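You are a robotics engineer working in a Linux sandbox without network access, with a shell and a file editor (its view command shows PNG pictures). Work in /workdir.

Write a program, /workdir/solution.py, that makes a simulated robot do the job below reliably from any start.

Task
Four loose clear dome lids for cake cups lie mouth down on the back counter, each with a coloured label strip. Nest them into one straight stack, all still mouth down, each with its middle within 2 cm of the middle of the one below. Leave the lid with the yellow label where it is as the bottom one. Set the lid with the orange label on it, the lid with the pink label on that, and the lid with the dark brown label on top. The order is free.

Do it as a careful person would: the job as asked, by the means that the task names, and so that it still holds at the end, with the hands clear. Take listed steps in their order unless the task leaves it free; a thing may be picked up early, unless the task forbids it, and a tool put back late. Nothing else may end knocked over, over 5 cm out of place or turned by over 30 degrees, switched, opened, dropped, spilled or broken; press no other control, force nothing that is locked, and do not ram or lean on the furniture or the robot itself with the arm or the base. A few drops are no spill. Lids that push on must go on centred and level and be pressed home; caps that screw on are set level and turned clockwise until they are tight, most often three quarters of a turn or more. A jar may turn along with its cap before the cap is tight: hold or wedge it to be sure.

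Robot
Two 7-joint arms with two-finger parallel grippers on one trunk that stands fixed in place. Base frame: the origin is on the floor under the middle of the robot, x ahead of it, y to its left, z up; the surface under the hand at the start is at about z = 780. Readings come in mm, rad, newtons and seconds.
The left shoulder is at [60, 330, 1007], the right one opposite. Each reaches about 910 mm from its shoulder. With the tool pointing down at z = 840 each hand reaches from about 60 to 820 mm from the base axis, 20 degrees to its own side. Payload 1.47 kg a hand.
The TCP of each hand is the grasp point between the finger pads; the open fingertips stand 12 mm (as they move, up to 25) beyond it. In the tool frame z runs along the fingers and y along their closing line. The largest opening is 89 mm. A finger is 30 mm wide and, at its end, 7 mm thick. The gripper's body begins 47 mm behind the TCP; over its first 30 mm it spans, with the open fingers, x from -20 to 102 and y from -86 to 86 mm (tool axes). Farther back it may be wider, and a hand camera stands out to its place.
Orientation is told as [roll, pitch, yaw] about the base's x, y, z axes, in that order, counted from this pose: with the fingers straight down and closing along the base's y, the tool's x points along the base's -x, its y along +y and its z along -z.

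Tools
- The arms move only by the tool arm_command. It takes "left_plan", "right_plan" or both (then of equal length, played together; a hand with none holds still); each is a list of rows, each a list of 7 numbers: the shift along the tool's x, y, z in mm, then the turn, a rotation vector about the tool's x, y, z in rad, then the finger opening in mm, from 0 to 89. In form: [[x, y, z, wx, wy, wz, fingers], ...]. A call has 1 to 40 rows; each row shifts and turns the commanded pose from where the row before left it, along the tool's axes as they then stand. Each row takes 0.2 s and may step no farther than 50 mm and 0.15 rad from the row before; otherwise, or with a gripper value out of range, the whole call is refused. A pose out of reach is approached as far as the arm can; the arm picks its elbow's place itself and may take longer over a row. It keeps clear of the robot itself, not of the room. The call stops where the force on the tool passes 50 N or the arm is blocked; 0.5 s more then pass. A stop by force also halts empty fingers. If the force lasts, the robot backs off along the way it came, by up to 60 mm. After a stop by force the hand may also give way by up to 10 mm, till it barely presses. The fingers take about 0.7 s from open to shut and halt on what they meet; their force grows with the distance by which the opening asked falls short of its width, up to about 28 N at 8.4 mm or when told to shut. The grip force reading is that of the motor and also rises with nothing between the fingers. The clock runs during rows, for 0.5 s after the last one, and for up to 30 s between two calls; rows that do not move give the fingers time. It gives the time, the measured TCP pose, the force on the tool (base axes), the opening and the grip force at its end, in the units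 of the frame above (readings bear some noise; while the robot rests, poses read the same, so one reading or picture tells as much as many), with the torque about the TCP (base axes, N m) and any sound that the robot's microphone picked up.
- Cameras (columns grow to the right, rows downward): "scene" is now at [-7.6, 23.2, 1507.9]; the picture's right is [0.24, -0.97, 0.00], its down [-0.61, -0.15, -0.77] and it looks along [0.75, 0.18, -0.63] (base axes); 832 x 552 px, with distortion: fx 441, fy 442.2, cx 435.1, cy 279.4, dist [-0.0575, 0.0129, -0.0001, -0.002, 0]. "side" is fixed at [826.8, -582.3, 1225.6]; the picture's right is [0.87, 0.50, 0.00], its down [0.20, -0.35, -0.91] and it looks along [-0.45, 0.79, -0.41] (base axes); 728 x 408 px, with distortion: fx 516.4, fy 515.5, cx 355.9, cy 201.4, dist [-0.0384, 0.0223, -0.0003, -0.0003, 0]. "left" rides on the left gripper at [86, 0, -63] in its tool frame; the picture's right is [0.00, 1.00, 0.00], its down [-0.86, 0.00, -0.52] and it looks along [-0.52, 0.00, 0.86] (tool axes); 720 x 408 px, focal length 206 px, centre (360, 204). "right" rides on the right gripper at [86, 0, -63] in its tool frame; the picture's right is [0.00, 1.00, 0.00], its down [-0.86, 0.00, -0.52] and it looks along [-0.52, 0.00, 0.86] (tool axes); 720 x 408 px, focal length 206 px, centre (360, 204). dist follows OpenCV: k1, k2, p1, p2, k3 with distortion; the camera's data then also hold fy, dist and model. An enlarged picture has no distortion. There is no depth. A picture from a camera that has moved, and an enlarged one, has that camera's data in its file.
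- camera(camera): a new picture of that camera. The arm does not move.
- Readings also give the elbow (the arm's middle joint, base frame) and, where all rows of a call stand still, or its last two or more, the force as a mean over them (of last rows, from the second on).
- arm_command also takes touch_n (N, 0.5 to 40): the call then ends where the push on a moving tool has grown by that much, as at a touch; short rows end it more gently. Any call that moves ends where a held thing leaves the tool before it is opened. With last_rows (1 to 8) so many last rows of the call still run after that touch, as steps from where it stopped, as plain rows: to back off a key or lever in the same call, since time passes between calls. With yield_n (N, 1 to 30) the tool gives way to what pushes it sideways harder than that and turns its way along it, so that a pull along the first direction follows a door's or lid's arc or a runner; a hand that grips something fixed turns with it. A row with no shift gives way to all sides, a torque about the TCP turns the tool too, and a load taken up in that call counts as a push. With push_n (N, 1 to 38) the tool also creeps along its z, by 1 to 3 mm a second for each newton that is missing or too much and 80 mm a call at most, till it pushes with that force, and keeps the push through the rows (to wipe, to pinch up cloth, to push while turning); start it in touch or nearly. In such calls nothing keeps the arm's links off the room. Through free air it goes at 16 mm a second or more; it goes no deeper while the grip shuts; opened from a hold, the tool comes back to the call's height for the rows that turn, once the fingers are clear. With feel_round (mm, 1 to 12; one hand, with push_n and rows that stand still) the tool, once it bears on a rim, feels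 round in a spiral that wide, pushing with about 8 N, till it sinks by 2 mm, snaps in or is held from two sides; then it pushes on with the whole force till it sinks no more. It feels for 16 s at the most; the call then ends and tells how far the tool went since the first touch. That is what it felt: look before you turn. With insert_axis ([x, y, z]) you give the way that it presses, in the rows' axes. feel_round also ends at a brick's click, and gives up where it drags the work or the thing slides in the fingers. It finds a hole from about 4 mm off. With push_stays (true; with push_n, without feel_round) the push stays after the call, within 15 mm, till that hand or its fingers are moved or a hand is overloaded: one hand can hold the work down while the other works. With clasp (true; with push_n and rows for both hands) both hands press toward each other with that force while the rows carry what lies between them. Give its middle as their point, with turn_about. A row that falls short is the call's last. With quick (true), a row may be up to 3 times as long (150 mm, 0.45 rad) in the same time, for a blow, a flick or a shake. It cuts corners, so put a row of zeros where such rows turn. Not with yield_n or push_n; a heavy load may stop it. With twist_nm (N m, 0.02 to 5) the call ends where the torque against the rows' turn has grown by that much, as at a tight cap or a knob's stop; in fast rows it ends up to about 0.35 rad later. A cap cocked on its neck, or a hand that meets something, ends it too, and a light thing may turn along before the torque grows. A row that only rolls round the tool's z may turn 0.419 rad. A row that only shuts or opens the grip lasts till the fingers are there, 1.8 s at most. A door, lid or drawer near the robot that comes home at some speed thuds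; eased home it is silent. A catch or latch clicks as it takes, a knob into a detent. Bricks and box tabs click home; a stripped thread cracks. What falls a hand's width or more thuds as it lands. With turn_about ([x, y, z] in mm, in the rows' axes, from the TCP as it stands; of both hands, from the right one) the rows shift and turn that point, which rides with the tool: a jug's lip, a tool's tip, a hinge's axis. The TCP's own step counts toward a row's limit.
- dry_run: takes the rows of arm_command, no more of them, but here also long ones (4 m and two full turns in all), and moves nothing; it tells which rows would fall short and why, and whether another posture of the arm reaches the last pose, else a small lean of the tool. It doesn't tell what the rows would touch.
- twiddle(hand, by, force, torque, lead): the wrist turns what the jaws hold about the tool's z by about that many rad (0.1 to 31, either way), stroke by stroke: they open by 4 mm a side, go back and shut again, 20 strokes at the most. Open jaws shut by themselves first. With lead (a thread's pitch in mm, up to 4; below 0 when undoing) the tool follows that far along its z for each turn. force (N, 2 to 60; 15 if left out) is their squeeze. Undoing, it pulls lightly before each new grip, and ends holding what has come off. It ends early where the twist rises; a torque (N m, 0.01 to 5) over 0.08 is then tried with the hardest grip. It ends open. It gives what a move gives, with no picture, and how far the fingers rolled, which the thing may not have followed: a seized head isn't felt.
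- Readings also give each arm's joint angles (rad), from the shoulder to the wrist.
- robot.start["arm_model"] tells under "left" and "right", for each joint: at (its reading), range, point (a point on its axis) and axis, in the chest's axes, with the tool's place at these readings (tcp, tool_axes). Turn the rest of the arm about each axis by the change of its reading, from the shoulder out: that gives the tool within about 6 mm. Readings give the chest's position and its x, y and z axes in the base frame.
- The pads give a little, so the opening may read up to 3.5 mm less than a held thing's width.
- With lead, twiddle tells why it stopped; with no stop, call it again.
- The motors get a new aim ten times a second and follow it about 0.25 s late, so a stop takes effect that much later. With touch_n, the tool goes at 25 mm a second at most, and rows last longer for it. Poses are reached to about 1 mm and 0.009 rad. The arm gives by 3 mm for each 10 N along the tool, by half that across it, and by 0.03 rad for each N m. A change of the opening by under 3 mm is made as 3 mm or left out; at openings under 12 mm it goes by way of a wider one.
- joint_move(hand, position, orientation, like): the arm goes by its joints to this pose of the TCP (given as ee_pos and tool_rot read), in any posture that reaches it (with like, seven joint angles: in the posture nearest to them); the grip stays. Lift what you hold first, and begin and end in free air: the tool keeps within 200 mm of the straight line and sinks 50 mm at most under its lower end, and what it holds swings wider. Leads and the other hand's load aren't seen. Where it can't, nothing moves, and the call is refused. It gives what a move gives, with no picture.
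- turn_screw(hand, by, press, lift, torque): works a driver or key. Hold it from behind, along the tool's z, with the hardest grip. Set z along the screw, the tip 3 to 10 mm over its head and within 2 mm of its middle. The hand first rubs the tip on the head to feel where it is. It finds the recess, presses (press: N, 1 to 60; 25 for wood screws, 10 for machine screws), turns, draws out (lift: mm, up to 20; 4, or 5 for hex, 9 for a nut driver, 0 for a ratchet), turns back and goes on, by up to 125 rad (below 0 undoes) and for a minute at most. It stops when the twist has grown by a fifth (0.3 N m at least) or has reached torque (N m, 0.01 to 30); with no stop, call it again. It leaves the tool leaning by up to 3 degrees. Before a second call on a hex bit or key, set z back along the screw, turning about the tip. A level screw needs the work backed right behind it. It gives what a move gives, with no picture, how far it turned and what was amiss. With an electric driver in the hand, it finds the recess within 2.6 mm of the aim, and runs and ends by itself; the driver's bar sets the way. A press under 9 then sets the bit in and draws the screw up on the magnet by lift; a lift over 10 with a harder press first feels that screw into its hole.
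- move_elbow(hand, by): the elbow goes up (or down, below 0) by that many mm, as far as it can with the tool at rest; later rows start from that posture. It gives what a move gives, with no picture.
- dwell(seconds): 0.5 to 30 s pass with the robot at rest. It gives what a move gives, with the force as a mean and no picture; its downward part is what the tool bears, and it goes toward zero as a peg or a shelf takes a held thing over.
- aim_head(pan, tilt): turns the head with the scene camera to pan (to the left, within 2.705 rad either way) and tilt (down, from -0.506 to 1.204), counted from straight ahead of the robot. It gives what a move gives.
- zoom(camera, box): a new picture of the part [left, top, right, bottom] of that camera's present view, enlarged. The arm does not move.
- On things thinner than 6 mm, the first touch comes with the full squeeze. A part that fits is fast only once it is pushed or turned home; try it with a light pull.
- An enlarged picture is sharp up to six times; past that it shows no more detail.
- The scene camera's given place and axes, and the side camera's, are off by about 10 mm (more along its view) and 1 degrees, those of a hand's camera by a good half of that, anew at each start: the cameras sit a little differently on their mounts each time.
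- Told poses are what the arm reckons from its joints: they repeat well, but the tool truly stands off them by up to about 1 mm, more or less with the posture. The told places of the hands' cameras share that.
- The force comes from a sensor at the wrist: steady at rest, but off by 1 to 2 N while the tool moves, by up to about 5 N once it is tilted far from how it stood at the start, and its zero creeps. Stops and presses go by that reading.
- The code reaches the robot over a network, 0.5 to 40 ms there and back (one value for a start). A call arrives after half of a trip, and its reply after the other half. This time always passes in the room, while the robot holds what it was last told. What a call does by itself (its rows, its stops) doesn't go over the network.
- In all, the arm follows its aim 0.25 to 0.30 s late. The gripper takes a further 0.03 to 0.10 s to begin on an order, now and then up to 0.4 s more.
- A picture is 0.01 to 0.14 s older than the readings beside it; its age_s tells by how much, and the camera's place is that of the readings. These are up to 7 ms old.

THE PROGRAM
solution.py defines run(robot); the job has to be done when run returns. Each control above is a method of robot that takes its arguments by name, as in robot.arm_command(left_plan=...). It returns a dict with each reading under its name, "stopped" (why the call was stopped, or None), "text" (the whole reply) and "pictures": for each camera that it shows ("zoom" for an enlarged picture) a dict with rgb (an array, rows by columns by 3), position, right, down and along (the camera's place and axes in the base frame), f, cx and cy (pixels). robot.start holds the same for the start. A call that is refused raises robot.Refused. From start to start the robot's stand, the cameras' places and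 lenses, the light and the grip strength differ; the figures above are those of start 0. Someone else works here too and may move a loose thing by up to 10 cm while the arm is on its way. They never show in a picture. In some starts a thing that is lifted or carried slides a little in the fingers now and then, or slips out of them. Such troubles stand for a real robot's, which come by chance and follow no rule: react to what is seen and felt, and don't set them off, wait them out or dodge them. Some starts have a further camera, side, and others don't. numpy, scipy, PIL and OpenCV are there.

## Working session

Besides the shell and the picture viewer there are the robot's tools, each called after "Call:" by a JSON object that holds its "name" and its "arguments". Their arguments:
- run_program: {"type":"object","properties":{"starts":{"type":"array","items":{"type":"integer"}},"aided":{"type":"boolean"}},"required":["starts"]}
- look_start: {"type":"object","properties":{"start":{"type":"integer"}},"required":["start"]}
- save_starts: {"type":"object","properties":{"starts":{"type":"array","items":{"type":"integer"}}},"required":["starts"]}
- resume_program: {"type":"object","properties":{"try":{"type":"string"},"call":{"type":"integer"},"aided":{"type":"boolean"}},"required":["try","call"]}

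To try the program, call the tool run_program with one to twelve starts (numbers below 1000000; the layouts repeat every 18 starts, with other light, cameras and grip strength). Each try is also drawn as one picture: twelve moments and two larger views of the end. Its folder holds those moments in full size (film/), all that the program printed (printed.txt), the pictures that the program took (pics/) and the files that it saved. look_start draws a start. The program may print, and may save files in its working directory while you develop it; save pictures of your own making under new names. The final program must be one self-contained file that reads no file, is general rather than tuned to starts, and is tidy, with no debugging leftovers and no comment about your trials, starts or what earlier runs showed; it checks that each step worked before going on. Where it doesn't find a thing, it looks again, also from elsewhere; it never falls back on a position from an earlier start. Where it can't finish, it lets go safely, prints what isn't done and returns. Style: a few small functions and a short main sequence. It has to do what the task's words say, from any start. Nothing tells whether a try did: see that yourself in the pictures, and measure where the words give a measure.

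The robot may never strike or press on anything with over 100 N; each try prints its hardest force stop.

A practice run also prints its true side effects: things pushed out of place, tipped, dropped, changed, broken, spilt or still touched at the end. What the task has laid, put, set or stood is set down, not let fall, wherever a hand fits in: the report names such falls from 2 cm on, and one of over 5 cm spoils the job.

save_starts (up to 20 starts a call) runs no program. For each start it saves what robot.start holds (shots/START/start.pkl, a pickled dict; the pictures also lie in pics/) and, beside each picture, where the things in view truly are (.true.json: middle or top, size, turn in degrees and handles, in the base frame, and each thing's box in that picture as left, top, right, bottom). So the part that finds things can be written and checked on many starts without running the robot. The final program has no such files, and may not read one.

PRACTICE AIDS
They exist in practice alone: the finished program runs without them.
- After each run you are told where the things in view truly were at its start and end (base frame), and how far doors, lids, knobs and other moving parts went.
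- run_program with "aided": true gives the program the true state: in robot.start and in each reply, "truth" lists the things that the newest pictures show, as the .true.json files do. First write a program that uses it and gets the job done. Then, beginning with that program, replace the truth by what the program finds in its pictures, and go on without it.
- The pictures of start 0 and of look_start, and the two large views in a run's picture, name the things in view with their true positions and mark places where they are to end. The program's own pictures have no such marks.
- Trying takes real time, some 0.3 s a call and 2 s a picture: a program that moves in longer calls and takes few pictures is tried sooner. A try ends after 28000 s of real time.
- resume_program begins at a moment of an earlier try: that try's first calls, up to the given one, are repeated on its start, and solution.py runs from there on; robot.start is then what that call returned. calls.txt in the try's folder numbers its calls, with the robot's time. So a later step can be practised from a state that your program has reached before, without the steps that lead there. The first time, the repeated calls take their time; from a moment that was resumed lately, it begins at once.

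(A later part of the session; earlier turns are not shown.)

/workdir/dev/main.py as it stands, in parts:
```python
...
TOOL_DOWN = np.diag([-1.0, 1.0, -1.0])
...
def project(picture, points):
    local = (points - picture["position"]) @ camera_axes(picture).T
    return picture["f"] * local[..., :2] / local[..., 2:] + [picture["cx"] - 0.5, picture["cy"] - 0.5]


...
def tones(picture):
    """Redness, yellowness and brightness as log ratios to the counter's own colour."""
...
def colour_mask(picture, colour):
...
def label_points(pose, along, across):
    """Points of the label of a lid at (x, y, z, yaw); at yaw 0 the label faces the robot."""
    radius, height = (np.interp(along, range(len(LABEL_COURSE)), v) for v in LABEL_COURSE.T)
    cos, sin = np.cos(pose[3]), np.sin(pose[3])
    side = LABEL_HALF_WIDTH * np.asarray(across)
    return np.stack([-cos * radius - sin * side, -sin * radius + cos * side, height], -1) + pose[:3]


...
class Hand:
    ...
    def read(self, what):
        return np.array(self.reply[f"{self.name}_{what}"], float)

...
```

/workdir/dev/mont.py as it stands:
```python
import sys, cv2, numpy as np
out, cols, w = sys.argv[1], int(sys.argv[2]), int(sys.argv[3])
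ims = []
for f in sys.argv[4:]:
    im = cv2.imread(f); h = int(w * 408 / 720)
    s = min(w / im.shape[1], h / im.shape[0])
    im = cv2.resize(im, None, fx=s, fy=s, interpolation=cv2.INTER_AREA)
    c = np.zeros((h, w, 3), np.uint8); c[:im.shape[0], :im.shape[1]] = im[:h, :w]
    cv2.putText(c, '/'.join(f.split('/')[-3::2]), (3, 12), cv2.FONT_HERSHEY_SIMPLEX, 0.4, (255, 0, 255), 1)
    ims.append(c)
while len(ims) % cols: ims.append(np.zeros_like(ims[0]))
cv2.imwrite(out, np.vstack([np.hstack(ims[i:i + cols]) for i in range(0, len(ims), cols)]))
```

Call:
{"name": "run_program", "arguments": {"starts": [0], "aided": true}}

```text
start 0: the program ran to its end; ended at 218 s after 196 calls; force stops 0; side effects: teacher box was pushed out of place; teacher box was pushed out of place; teacher box was pushed out of place; picture: runs/009_start0/film.png
truly, at the start (base frame, mm): carrot dome lid middle [538.0, 284.0, 798.0], turned -88.0 degrees; confetti dome lid middle [546.0, 84.0, 798.0], turned -88.0 degrees; strawberries and cream dome lid middle [553.0, -116.0, 798.0], turned -88.0 degrees; smores dome lid middle [692.0, 190.0, 798.0], turned -88.0 degrees; top back counter drawer middle [624.0, 418.0, 674.0], slid to 0.0 (shut 0.0, open 475.0)
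truly, at the end (base frame, mm): carrot dome lid middle [449.0, 129.0, 798.0], turned -84.0 degrees; confetti dome lid middle [550.0, 82.0, 798.0], turned -87.0 degrees; strawberries and cream dome lid middle [748.0, -454.0, 798.0], turned -91.0 degrees; smores dome lid middle [692.0, 191.0, 798.0], turned -87.0 degrees; top back counter drawer middle [624.0, 418.0, 674.0], slid to 0.0 (shut 0.0, open 475.0)
truly, parts that move: top back counter drawer slides from 0 (shut) to 475 (open) mm: 0 at the start, 0 to 0 on the way, 0 at the end; upper middle back counter drawer slides from 0 (shut) to 475 (open) mm: 0 at the start, 0 to 0 on the way, 0 at the end; lower middle back counter drawer slides from 0 (shut) to 475 (open) mm: 0 at the start, 0 to 0 on the way, 0 at the end; left gift cupboard door turns from 0 (shut) to 94 (open) degrees: 0 at the start, 0 to 0 on the way, 0 at the end
 gf0.1 Fz0.1 J[-1.6, 1.5, 2.3]   
169 t186.0 arm_c l [380.6, 400.0, 1000.8] op78.0 gf0.2 Fz0.4 J[0.5, -0.6, -0.5]   
170 t186.7 arm_c r [379.9, -400.1, 1000.0] op78.4 gf0.1 Fz0.0 J[-1.6, 1.5, 2.3]   
171 aim_head  
172 zoom scene 
   FIND brown [698.4 189.1 772. ] yaw 4 m 0.84 ERR [ 6.4 -0.9 -8. ] 0.44
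   FIND pink [664.  179.6 807.5] yaw 3 m 0.93 ERR [-84.  633.6  27.5] 0.22
173 t190.8 joint l [530.2, 101.4, 950.7] op78.0 gf0.0 Fz0.0 J[0.6, 0.2, -0.2]   
   CAL left [ 6.5 -4.6 -9. ]
174 t193.1 arm_c l [698.8, 186.4, 900.6] op78.0 gf0.0 Fz0.2 J[0.3, 0.7, -0.2]   
175 t194.6 arm_c l [699.2, 189.5, 862.2] op78.0 gf0.0 Fz-0.1 J[0.3, 0.7, -0.2]   
176 zoom left 
   FIND brown [693.5 189.1 778. ] yaw 1 m 0.97 ERR [ 1.5 -0.9 -2. ] 0.2
177 t196.9 arm_c l [692.3, 189.4, 847.5] op40.0 gf0.0 Fz0.0 J[0.3, 0.7, -0.2]   
178 t197.6 arm_c l [692.3, 188.9, 848.2] op40.0 gf0.0 Fz0.0 J[0.3, 0.7, -0.2]   
179 t199.5 arm_c l [693.0, 189.2, 841.3] op40.0 gf0.1 Fz0.3 J[0.3, 0.7, -0.2] stopped in row 7 (left hand): TOUCH  
180 t200.2 arm_c l [692.5, 189.3, 844.7] op40.0 gf0.1 Fz-0.4 J[0.3, 0.7, -0.2]   
181 t201.4 arm_c l [692.5, 189.3, 844.8] op78.0 gf0.1 Fz-0.2 J[0.3, 0.7, -0.2]   
182 t202.3 arm_c l [694.0, 189.1, 835.2] op78.0 gf0.0 Fz0.2 J[0.3, 0.8, -0.2]   
183 t204.2 arm_c l [693.9, 189.1, 836.5] op53.2 gf4.8 Fz2.9 J[0.3, 0.8, -0.2]   
184 t205.1 arm_c l [693.5, 189.2, 850.0] op52.9 gf4.1 Fz-0.1 J[0.3, 0.7, -0.2]   brown:(692, 189, 794, 3, 0)
185 zoom left 
   FIND brown [698.9 188.9 784.7] yaw 2 m 0.89 ERR [ 6.9 -0.1 -9.3] 0.28
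the brown lid is not in the fingers
186 t206.5 arm_c l [693.5, 189.1, 850.1] op77.5 gf0.1 Fz0.1 J[0.3, 0.7, -0.2]   brown:(692, 191, 780, 3, 0)
187 t207.3 arm_c r [380.0, -400.4, 999.9] op78.4 gf0.0 Fz0.4 J[-1.6, 1.5, 2.3]   
188 t208.6 arm_c l [693.5, 189.0, 900.1] op77.5 gf0.1 Fz0.6 J[0.3, 0.7, -0.2]   
189 t212.5 arm_c l [379.8, 400.0, 999.8] op77.5 gf0.0 Fz0.2 J[-2.0, 1.1, 2.2]   
190 t213.2 arm_c r [380.0, -400.4, 999.9] op78.4 gf0.0 Fz0.3 J[-1.6, 1.5, 2.3]   
191 aim_head  
192 zoom scene 
   FIND brown [695.7 188.6 774.6] yaw 3 m 0.84 ERR [ 3.7 -2.4 -5.4] 0.38
   FIND pink None (748.0, -454.0, 780.0, -1.0, 0)
not seen
193 t215.6 arm_c l [379.8, 399.9, 999.5] op77.5 gf0.0 Fz0.4 J[-1.9, 1.1, 2.2]   
194 t216.3 arm_c r [380.0, -400.4, 999.9] op78.4 gf0.1 Fz0.1 J[-1.6, 1.5, 2.3]   
195 t217.0 arm_c l [379.8, 399.9, 999.5] op77.5 gf0.0 Fz0.4 J[-1.9, 1.1, 2.2]   
196 t217.8 arm_c r [380.1, -399.5, 1000.0] op78.4 gf0.1 Fz0.5 J[-1.6, 1.5, 2.3]
```

```bash
cd /workdir; cut -c1-220 runs/009_start0/printed.txt | head -70
```

```text
1 t1.6 arm_c l [380.2, 399.7, 1000.0] op78.0 gf0.1 Fz-0.1 J[1.2, -1.1, -0.9]   
2 t3.7 arm_c r [380.4, -400.5, 1000.8] op78.0 gf0.0 Fz0.3 J[0.7, -0.7, -0.7]   
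3 aim_head  
4 zoom scene 
   FIND orange [529.6 279.1 785.6] yaw 2 m 0.93 ERR [-8.4 -4.9  5.6] 0.31
   FIND yellow [533.1  77.  792.6] yaw 3 m 0.95 ERR [-12.9  -7.   12.6] 0.27
5 t8.4 joint l [530.0, 100.9, 950.4] op78.0 gf0.1 Fz0.1 J[0.6, 0.2, -0.2]   
6 t10.1 arm_c l [479.7, 128.6, 899.9] op78.0 gf0.1 Fz0.2 J[0.6, 0.1, -0.2]   
7 zoom left 
   CAL left [ 6.5 -4.6 -9. ]
8 t12.3 arm_c l [529.1, 278.5, 899.0] op78.0 gf0.1 Fz-0.1 J[0.4, 0.1, -0.3]   
9 t13.8 arm_c l [530.4, 280.2, 862.9] op78.0 gf0.0 Fz0.3 J[0.3, 0.1, -0.2]   
10 zoom left 
   FIND orange [539.4 283.7 779.9] yaw 1 m 0.97 ERR [ 1.4 -0.3 -0.1] 0.24
11 t14.8 arm_c l [539.0, 283.5, 861.8] op78.0 gf0.1 Fz-0.1 J[0.2, 0.2, -0.1]   
12 zoom left 
   FIND orange [539.3 283.8 779.7] yaw 1 m 0.97 ERR [ 1.3 -0.2 -0.3] 0.27
13 t16.4 arm_c l [539.4, 283.9, 851.1] op40.0 gf0.1 Fz0.4 J[0.2, 0.2, -0.1]   
14 t17.1 arm_c l [539.5, 283.9, 851.3] op40.0 gf0.1 Fz0.1 J[0.2, 0.2, -0.1]   
15 t19.4 arm_c l [539.5, 283.8, 841.4] op40.0 gf0.1 Fz0.5 J[0.2, 0.2, -0.1] stopped in row 9 (left hand): TOUCH  
16 t20.1 arm_c l [539.6, 283.9, 844.6] op40.0 gf0.1 Fz-0.1 J[0.2, 0.2, -0.1]   
17 t21.2 arm_c l [539.6, 283.9, 844.7] op78.0 gf0.1 Fz-0.1 J[0.2, 0.2, -0.1]   
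18 t22.1 arm_c l [539.3, 284.4, 835.0] op78.0 gf0.0 Fz0.4 J[0.2, 0.2, -0.1]   
19 t23.8 arm_c l [539.1, 284.2, 836.6] op52.9 gf6.2 Fz3.2 J[0.2, 0.2, -0.1]   
20 t24.8 arm_c l [538.8, 284.2, 850.2] op52.9 gf4.7 Fz-0.1 J[0.2, 0.2, -0.1]   orange:(538, 284, 794, 2, 0)
21 zoom left 
   FIND orange [543.3 283.6 787.7] yaw 1 m 0.9 ERR [ 5.3 -0.4 -6.3] 0.27
the orange lid is not in the fingers
22 t26.0 arm_c l [538.8, 283.8, 850.2] op78.0 gf0.1 Fz-0.2 J[0.2, 0.2, -0.1]   orange:(540, 293, 780, 6, 0)
23 t26.7 arm_c r [380.1, -400.2, 1000.4] op78.0 gf0.0 Fz0.4 J[0.7, -0.7, -0.7]   
24 t27.8 arm_c l [538.8, 284.2, 900.2] op78.0 gf0.1 Fz-0.2 J[0.1, 0.1, -0.1]   
25 t31.6 arm_c l [379.8, 399.7, 1000.4] op78.0 gf0.1 Fz0.2 J[-1.9, 1.2, 2.2]   
26 t32.4 arm_c r [380.0, -400.3, 1000.4] op78.0 gf0.0 Fz-0.2 J[0.7, -0.7, -0.7]   
27 aim_head  
28 zoom scene 
   FIND orange [530.6 288.4 785.7] yaw 6 m 0.93 ERR [-9.4 -4.6  5.7] 0.27
   FIND yellow [534.3  77.1 791.1] yaw 3 m 0.96 ERR [-11.7  -6.9  11.1] 0.26
29 t37.7 joint l [530.7, 99.7, 950.8] op78.0 gf0.0 Fz0.4 J[0.6, 0.2, -0.2]   
   CAL left [ 6.5 -4.6 -9. ]
30 t39.4 arm_c l [529.7, 288.2, 898.9] op78.0 gf0.1 Fz0.3 J[0.2, 0.1, -0.1]   
31 t40.3 arm_c l [530.5, 289.0, 862.0] op78.0 gf0.0 Fz0.0 J[0.2, 0.2, -0.1]   
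32 zoom left 
   FIND orange [540.6 292.8 780. ] yaw 5 m 0.97 ERR [ 0.6 -0.2 -0. ] 0.22
33 t41.4 arm_c l [540.8, 292.5, 862.5] op78.0 gf0.1 Fz0.1 J[0.1, 0.2, 0.0]   
34 zoom left 
   FIND orange [541.  292.8 779.8] yaw 5 m 0.97 ERR [ 1.  -0.2 -0.2] 0.19
35 t42.3 arm_c l [540.7, 293.3, 850.8] op40.0 gf0.1 Fz-0.1 J[0.1, 0.2, 0.0]   
36 t43.1 arm_c l [540.7, 293.3, 850.9] op40.0 gf0.1 Fz0.0 J[0.1, 0.2, 0.0]   
37 t45.3 arm_c l [540.7, 293.4, 841.2] op40.0 gf0.1 Fz0.0 J[0.1, 0.2, 0.0] stopped in row 9 (left hand): TOUCH  
38 t46.0 arm_c l [540.7, 293.3, 844.8] op40.0 gf0.1 Fz-0.2 J[0.1, 0.2, 0.0]   
39 t47.1 arm_c l [540.8, 293.3, 844.8] op78.0 gf0.0 Fz-0.3 J[0.1, 0.2, 0.0]   
40 t48.1 arm_c l [541.1, 292.0, 834.2] op78.4 gf0.0 Fz-0.1 J[0.1, 0.2, 0.0]   
41 t49.5 arm_c l [541.5, 292.1, 836.4] op53.2 gf6.0 Fz3.0 J[0.1, 0.2, 0.0]   
42 t50.5 arm_c l [540.5, 291.9, 849.7] op52.9 gf4.5 Fz-0.3 J[0.1, 0.2, 0.0]   orange:(539, 292, 794, 6, 0)
43 zoom left 
   FIND orange [544.3 291.6 787.1] yaw 5 m 0.9 ERR [ 5.3 -0.4 -6.9] 0.19
the orange lid is not in the fingers
44 t51.6 arm_c l [540.5, 291.9, 849.5] op78.4 gf0.1 Fz-0.3 J[0.1, 0.2, 0.0]   orange:(541, 291, 780, 5, 0)
45 t52.4 arm_c r [380.1, -400.2, 1000.4] op78.0 gf0.1 Fz0.2 J[0.7, -0.7, -0.7]   
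46 t53.5 arm_c l [540.6, 292.0, 900.0] op78.4 gf0.1 Fz0.1 J[0.1, 0.1, 0.0]   
47 t57.8 arm_c l [379.8, 399.2, 998.9] op78.4 gf0.1 Fz-0.1 J[-1.9, 1.2, 2.2]   
48 t58.6 arm_c r [380.1, -400.3, 1000.4] op78.0 gf0.0 Fz0.5 J[0.7, -0.7, -0.7]   
49 aim_head  
50 zoom scene 
   FIND orange [532.  286.5 785.8] yaw 6 m 0.93 ERR [-9.  -4.5  5.8] 0.33
   FIND yellow [534.5  77.1 790.9] yaw 3 m 0.95 ERR [-11.5  -6.9  10.9] 0.23
51 t64.2 joint l [530.3, 99.6, 949.8] op78.4 gf0.1 Fz-0.2 J[0.6, 0.2, -0.2]   
   CAL left [ 6.5 -4.6 -9. ]
52 t66.1 arm_c l [533.0, 286.8, 900.0] op78.4 gf0.0 Fz0.2 J[0.2, 0.1, -0.1]   
53 t67.6 arm_c l [531.6, 286.0, 862.4] op78.4 gf0.2 Fz0.0 J[0.2, 0.1, -0.1]   
```

```bash
cd /workdir; grep -n -E "pink|^the|joint r|^not" runs/009_start0/printed.txt | cut -c1-220 | head -30; python3 - <<'EOF'
import subprocess
L=open('/workdir/runs/009_start0/printed.txt').read().split('\n')
i=[k for k,l in enumerate(L) if 'pink:(' in l and '-4' in l.split('pink:(')[1]][0]
print('\n'.join(l[:200] for l in L[i-8:i+4]))
EOF
ls runs/009_start0/pics | grep png | head -12; P=runs/009_start0/pics; python3 dev/mont.py /tmp/m.png 2 600 $(ls $P/*zoom.png | head -6)
```

```text
28:the orange lid is not in the fingers
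57:the orange lid is not in the fingers
105:the yellow lid is not where it was
134:the orange lid is not in the fingers
142:   FIND pink [ 538.9 -122.6  796.7] yaw 2 m 0.95 ERR [-14.1  -6.6  16.7] 0.4
144:107 t121.2 joint r [529.8, -102.0, 950.0] op78.0 gf0.0 Fz0.1 J[0.6, 0.2, -0.2]   
151:   FIND pink [ 552.7 -115.7  780.9] yaw 2 m 0.98 ERR [-0.3  0.3  0.9] 0.26
154:   FIND pink [ 553.  -115.5  780.5] yaw 2 m 0.98 ERR [0.  0.5 0.5] 0.15
162:122 t135.8 arm_c r [552.1, -115.3, 849.2] op52.9 gf5.3 Fz-0.3 J[0.5, 0.4, -0.1]   pink:(553, -115, 794, 2, 1)
164:   FIND pink [ 552.7 -116.   792.5] yaw 0 m 0.91 ERR [-0.3 -1.  -1.5] 0.25
165:124 t137.2 arm_c r [553.2, -115.3, 894.1] op52.9 gf4.5 Fz-0.7 J[0.5, 0.3, -0.1]   pink:(553, -115, 839, 2, 1)
166:125 t139.9 arm_c r [432.7, 91.9, 894.2] op52.9 gf4.7 Fz-0.1 J[0.8, 0.4, 0.0]   pink:(433, 92, 839, 2, 1)
171:128 t146.7 arm_c r [753.1, -458.3, 895.0] op52.9 gf4.2 Fz0.6 J[-0.5, 1.2, 1.2]   pink:(752, -458, 839, 2, 3)
172:129 t147.5 arm_c r [754.2, -459.0, 894.4] op52.9 gf4.4 Fz0.2 J[-0.5, 1.3, 1.5]   pink:(754, -459, 839, 2, 3)
173:the right hand's move ended early: None
175:131 t149.2 arm_c r [754.2, -459.1, 894.6] op78.4 gf0.0 Fz0.1 J[-0.5, 1.3, 1.5]   pink:(748, -454, 780, -1, 0)
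181:   FIND pink None (748.0, -454.0, 780.0, -1.0, 0)
183:not seen
190:   FIND pink None (748.0, -454.0, 780.0, -1.0, 0)
192:not seen
199:   FIND pink [677.1 183.2 794.2] yaw 3 m 0.95 ERR [-70.9 637.2  14.2] 0.52
206:   FIND pink None (748.0, -454.0, 780.0, -1.0, 0)
208:   FIND pink None (748.0, -454.0, 780.0, -1.0, 0)
209:the pink lid is not where it was
218:   FIND pink None (748.0, -454.0, 780.0, -1.0, 0)
219:not seen
227:   FIND pink None (748.0, -454.0, 780.0, -1.0, 0)
228:not seen
236:   FIND pink [664.  179.6 807.5] yaw 3 m 0.93 ERR [-84.  633.6  27.5] 0.22
253:the brown lid is not in the fingers
123 zoom right 
   FIND pink [ 552.7 -116.   792.5] yaw 0 m 0.91 ERR [-0.3 -1.  -1.5] 0.25
124 t137.2 arm_c r [553.2, -115.3, 894.1] op52.9 gf4.5 Fz-0.7 J[0.5, 0.3, -0.1]   pink:(553, -115, 839, 2, 1)
125 t139.9 arm_c r [432.7, 91.9, 894.2] op52.9 gf4.7 Fz-0.1 J[0.8, 0.4, 0.0]   pink:(433, 92, 839, 2, 1)
126 zoom right 
   FIND orange None (449.0, 129.0, 780.0, 6.0, 0)
127 zoom right 
   FIND orange [1031.5 -899.1  672.4] yaw -51 m 0.8 ERR [  582.5 -1028.1  -107.6] 0.47
128 t146.7 arm_c r [753.1, -458.3, 895.0] op52.9 gf4.2 Fz0.6 J[-0.5, 1.2, 1.2]   pink:(752, -458, 839, 2, 3)
129 t147.5 arm_c r [754.2, -459.0, 894.4] op52.9 gf4.4 Fz0.2 J[-0.5, 1.3, 1.5]   pink:(754, -459, 839, 2, 3)
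the right hand's move ended early: None
130 t148.3 arm_c l [380.1, 400.0, 999.6] op78.0 gf0.0 Fz0.1 J[0.4, -0.6, -0.5]   
000_left.png
000_right.png
000_scene.png
000_side.png
004_zoom.png
008_zoom.png
012_zoom.png
014_zoom.png
025_zoom.png
033_zoom.png
038_zoom.png
040_zoom.png
```

View /workdir/runs/009_start0/film.png

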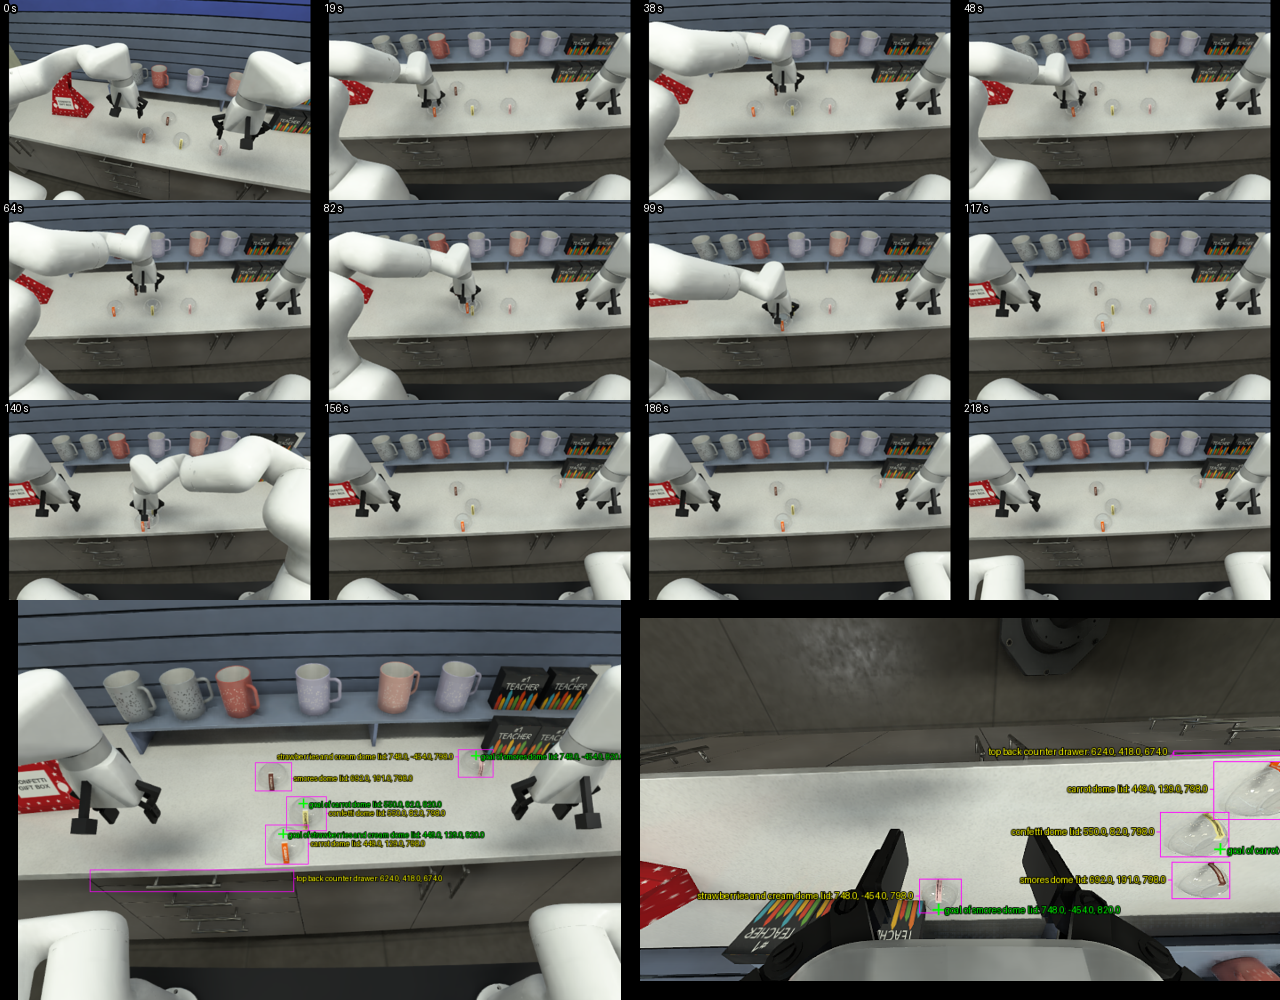

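View /tmp/m.png

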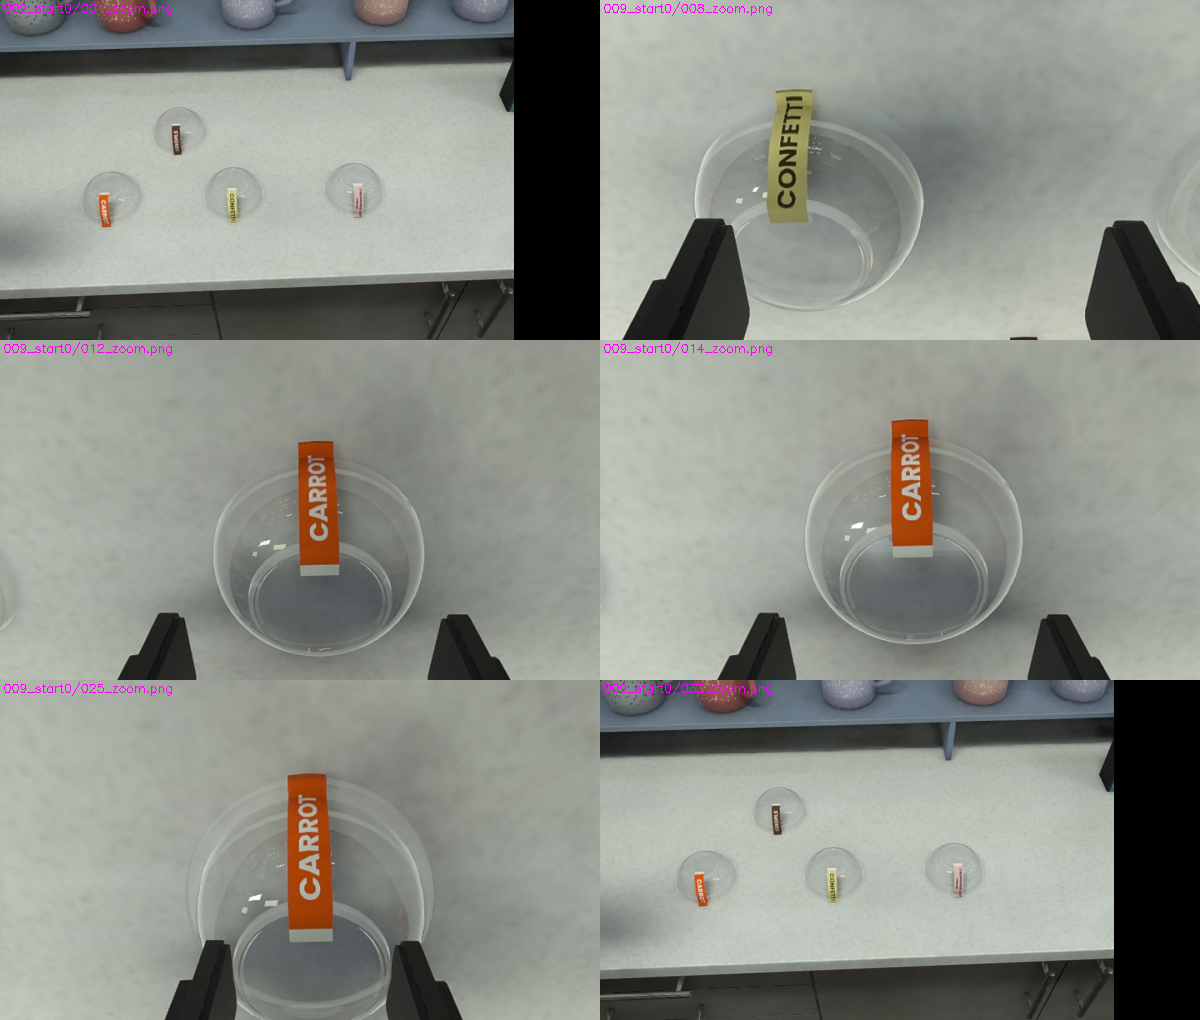

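```bash
cd /workdir; sed -n '84,106p;163,170p' runs/009_start0/printed.txt | cut -c1-170; ls runs/009_start0/pics | grep png | tr '\n' ' '
```

```text
65 zoom left 
   FIND orange [546.  289.8 788.7] yaw 3 m 0.89 ERR [ 4.  -1.2 -5.3] 0.2
66 t80.1 arm_c l [542.9, 290.7, 880.4] op52.9 gf4.4 Fz0.1 J[0.1, 0.2, 0.0]   orange:(542, 291, 824, 5, 0)
67 t82.4 arm_c l [531.5, 107.3, 881.0] op52.9 gf4.3 Fz0.0 J[0.3, 0.3, 0.2]   orange:(531, 108, 825, 5, 0)
68 zoom left 
   FIND yellow None (546.0, 84.0, 780.0, 2.0, 0)
69 zoom left 
   FIND yellow [579.2  66.5 727.9] yaw -16 m 0.69 ERR [ 33.2 -17.5 -52.1] 0.22
70 t84.0 arm_c l [576.1, 98.7, 880.0] op52.9 gf3.9 Fz0.2 J[0.3, 0.4, 0.2]   orange:(575, 99, 824, 5, 0)
71 zoom left 
   FIND yellow [545.7  84.  781.6] yaw 1 m 0.96 ERR [-0.3  0.   1.6] 0.22
72 t85.2 arm_c l [542.0, 114.6, 880.0] op52.9 gf4.2 Fz-0.1 J[0.3, 0.3, 0.2]   orange:(541, 114, 824, 5, 1)
73 zoom left 
   FIND yellow None (546.0, 84.0, 780.0, 2.0, 0)
74 zoom left 
   FIND yellow [465.9  96.7 768.8] yaw 158 m 0.67 ERR [-80.1  12.7 -11.2] 0.25
75 t87.0 arm_c l [462.8, 128.1, 881.5] op52.9 gf4.2 Fz0.0 J[0.3, 0.0, 0.2]   orange:(462, 128, 826, 5, 0)
76 zoom left 
   FIND yellow None (546.0, 84.0, 780.0, 2.0, 0)
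77 zoom left 
   FIND yellow None (546.0, 84.0, 780.0, 2.0, 0)
the yellow lid is not where it was
78 t88.4 arm_c l [463.6, 128.1, 881.7] op78.4 gf0.0 Fz0.1 J[0.3, 0.1, 0.2]   orange:(452, 131, 780, 4, 0) yellow:(550, 82, 780, 3, 0)
123 zoom right 
   FIND pink [ 552.7 -116.   792.5] yaw 0 m 0.91 ERR [-0.3 -1.  -1.5] 0.25
124 t137.2 arm_c r [553.2, -115.3, 894.1] op52.9 gf4.5 Fz-0.7 J[0.5, 0.3, -0.1]   pink:(553, -115, 839, 2, 1)
125 t139.9 arm_c r [432.7, 91.9, 894.2] op52.9 gf4.7 Fz-0.1 J[0.8, 0.4, 0.0]   pink:(433, 92, 839, 2, 1)
126 zoom right 
   FIND orange None (449.0, 129.0, 780.0, 6.0, 0)
127 zoom right 
   FIND orange [1031.5 -899.1  672.4] yaw -51 m 0.8 ERR [  582.5 -1028.1  -107.6] 0.47
000_left.png 000_right.png 000_scene.png 000_side.png 004_zoom.png 008_zoom.png 012_zoom.png 014_zoom.png 025_zoom.png 033_zoom.png 038_zoom.png 040_zoom.png 051_zoom.png 060_zoom.png 065_zoom.png 067_zoom.png 078_zoom.png 082_zoom.png 083_zoom.png 085_zoom.png 087_zoom.png 088_zoom.png 090_zoom.png 091_zoom.png 100_zoom.png 105_zoom.png 107_zoom.png 118_zoom.png 126_zoom.png 129_zoom.png 133_zoom.png 135_zoom.png 145_zoom.png 149_zoom.png 150_zoom.png 160_zoom.png 167_zoom.png 173_zoom.png 178_zoom.png 179_zoom.png 187_zoom.png 193_zoom.png 200_zoom.png 204_zoom.png 214_zoom.png 222_zoom.png 
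```

```bash
cd /workdir; P=runs/009_start0/pics; python3 dev/mont.py /tmp/m.png 3 480 $P/082_zoom.png $P/085_zoom.png $P/087_zoom.png $P/090_zoom.png $P/149_zoom.png $P/150_zoom.png
cat > dev/sq.py <<'EOF'
import sys, json, cv2, numpy as np
sys.path.insert(0, 'dev'); from main import *
def load(p):
    d = {k: np.array(v) for k, v in json.load(open(p + '.json')).items()}; d['rgb'] = cv2.imread(p + '.png')[..., ::-1]; return d
for f, col, err, t in (('025', 'orange', [6.5, -4.6, -9], [538.3, 284, 794, 0.035]), ('051', 'orange', [6.5, -4.6, -9], [539.5, 292, 794, 0.1]), ('214', 'brown', [6.5, -4.6, -9], [692, 189, 794, 0.05])):
    pic = load(f'runs/009_start0/pics/{f}_zoom'); pic['position'] = pic['position'] + TOOL_DOWN @ err
    m = ndimage.binary_fill_holes(colour_mask(pic, col)); lab, n = ndimage.label(m); blob = lab == 1 + np.argmax(np.bincount(lab.ravel())[1:])
    sd = np.where(blob, 0.5 - ndimage.distance_transform_edt(blob), ndimage.distance_transform_edt(~blob) - 0.5)
    along = np.r_[np.tile(np.linspace(0.2, 5.8, 20), 2), [0] * 7, [6] * 7]; across = np.r_[[-1] * 20, [1] * 20, np.tile(np.linspace(-0.7, 0.7, 7), 2)]
    def res(x):
        P = label_points(np.array([0, 0, 0, x[2]]), along, across) * [x[3], x[4], 1] + [x[0], x[1], t[2]]
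        return ndimage.map_coordinates(sd, project(pic, P).T[::-1], order=1)
    r = optimize.least_squares(res, [t[0] + 1, t[1], t[3], 1, 0.92], loss='soft_l1'); print(r.x.round(3), t, r.cost)
EOF
python3 dev/sq.py
```

```text
[5.39307e+02 2.83496e+02 2.50000e-02 1.03200e+00 9.02000e-01] [538.3, 284, 794, 0.035] 3.0189178512301806
[5.39746e+02 2.91448e+02 9.90000e-02 1.03000e+00 9.03000e-01] [539.5, 292, 794, 0.1] 3.0536105762066965
[6.92182e+02 1.88482e+02 3.60000e-02 1.01300e+00 8.82000e-01] [692, 189, 794, 0.05] 2.9702336844755184
```

View /tmp/m.png

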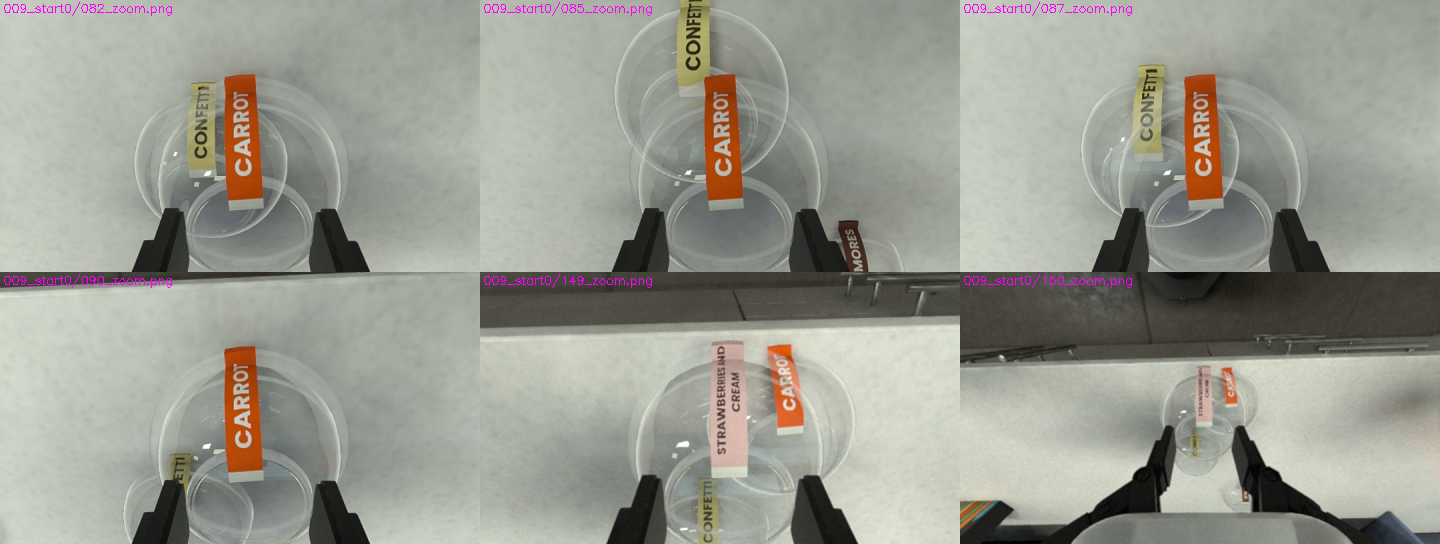

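```bash
cd /workdir; cat > dev/tn.py <<'EOF'
import sys, json, cv2, numpy as np
sys.path.insert(0, 'dev'); from main import *
def load(p):
    d = {k: np.array(v) for k, v in json.load(open(p + '.json')).items()}; d['rgb'] = cv2.imread(p + '.png')[..., ::-1]; return d
pic = load('runs/009_start0/pics/004_zoom')
r, y, b = tones(pic)
for name, (u, v) in dict(brown=(286, 226), pink=(579, 325), orange=(170, 340), yellow=(376, 331)).items():
    print(name)
    for t in (r, y, b): print('  ', np.round(t[v - 3:v + 4, u - 14:u + 15:2].mean(0), 2))
pic = load('runs/009_start0/pics/149_zoom')
r, y, b = tones(pic)
for name, (u, v) in dict(orangethru=(465, 180), yellowthru=(342, 370)).items():
    print(name)
    for t in (r, y, b): print('  ', np.round(t[v - 3:v + 4, u - 28:u + 29:4].mean(0), 2))
EOF
python3 dev/tn.py
```

```text
brown
   [0.01 0.01 0.02 0.11 0.3  0.17 0.11 0.13 0.28 0.35 0.12 0.02 0.01 0.01
 0.01]
   [-0.   -0.    0.    0.02  0.1   0.07  0.07  0.06  0.1   0.09  0.02  0.01
  0.   -0.   -0.  ]
   [-0.06 -0.08 -0.1  -0.29 -0.64 -0.27 -0.11 -0.13 -0.48 -0.68 -0.44 -0.35
 -0.29 -0.2  -0.17]
pink
   [0.   0.   0.01 0.03 0.11 0.17 0.21 0.19 0.17 0.23 0.19 0.12 0.04 0.
 0.  ]
   [-0.01 -0.01 -0.01 -0.   -0.01 -0.02 -0.02 -0.02 -0.02 -0.02 -0.02 -0.02
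 -0.01 -0.01 -0.01]
   [-0.09 -0.12 -0.19 -0.23 -0.04  0.   -0.23 -0.08  0.02 -0.32 -0.14 -0.01
 -0.23 -0.23 -0.17]
orange
   [0.01 0.05 0.29 0.69 0.56 0.27 0.23 0.31 0.56 0.73 0.39 0.1  0.05 0.04
 0.03]
   [ 0.    0.01  0.11  0.58  0.42  0.13  0.1   0.15  0.44  0.68  0.18  0.01
 -0.   -0.   -0.  ]
   [-0.15 -0.14 -0.05  0.01  0.08  0.15  0.13  0.15  0.1   0.03 -0.15 -0.35
 -0.36 -0.3  -0.24]
yellow
   [-0.    0.    0.01  0.03  0.05  0.05  0.07  0.07  0.06  0.05  0.03  0.01
  0.   -0.   -0.  ]
   [0.   0.   0.05 0.2  0.32 0.37 0.45 0.46 0.39 0.33 0.26 0.11 0.02 0.01
 0.  ]
   [-0.09 -0.1  -0.13 -0.    0.08 -0.07 -0.43 -0.48 -0.18  0.06 -0.01 -0.33
 -0.32 -0.25 -0.19]
orangethru
   [ 0.06  0.49  0.82  0.79  0.22  0.06  0.14  0.04  0.29  0.35  0.3   0.13
 -0.   -0.   -0.  ]
   [-0.01  0.2   0.87  0.77  0.09  0.02  0.05  0.    0.09  0.11  0.1   0.03
 -0.   -0.    0.  ]
   [-0.5  -0.19  0.03  0.02  0.09  0.08  0.04  0.07 -0.03  0.02  0.09  0.08
 -0.    0.    0.01]
yellowthru
   [-0.02 -0.02 -0.02  0.02  0.04  0.04  0.04  0.04  0.04  0.03  0.03 -0.01
 -0.02 -0.01 -0.02]
   [-0.02 -0.03 -0.03  0.12  0.33  0.31  0.23  0.22  0.3   0.32  0.31  0.04
 -0.01 -0.02 -0.01]
   [-0.41 -0.44 -0.48 -0.39 -0.22 -0.3  -0.83 -0.68 -0.55 -0.21 -0.22 -0.33
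 -0.3  -0.26 -0.24]
```

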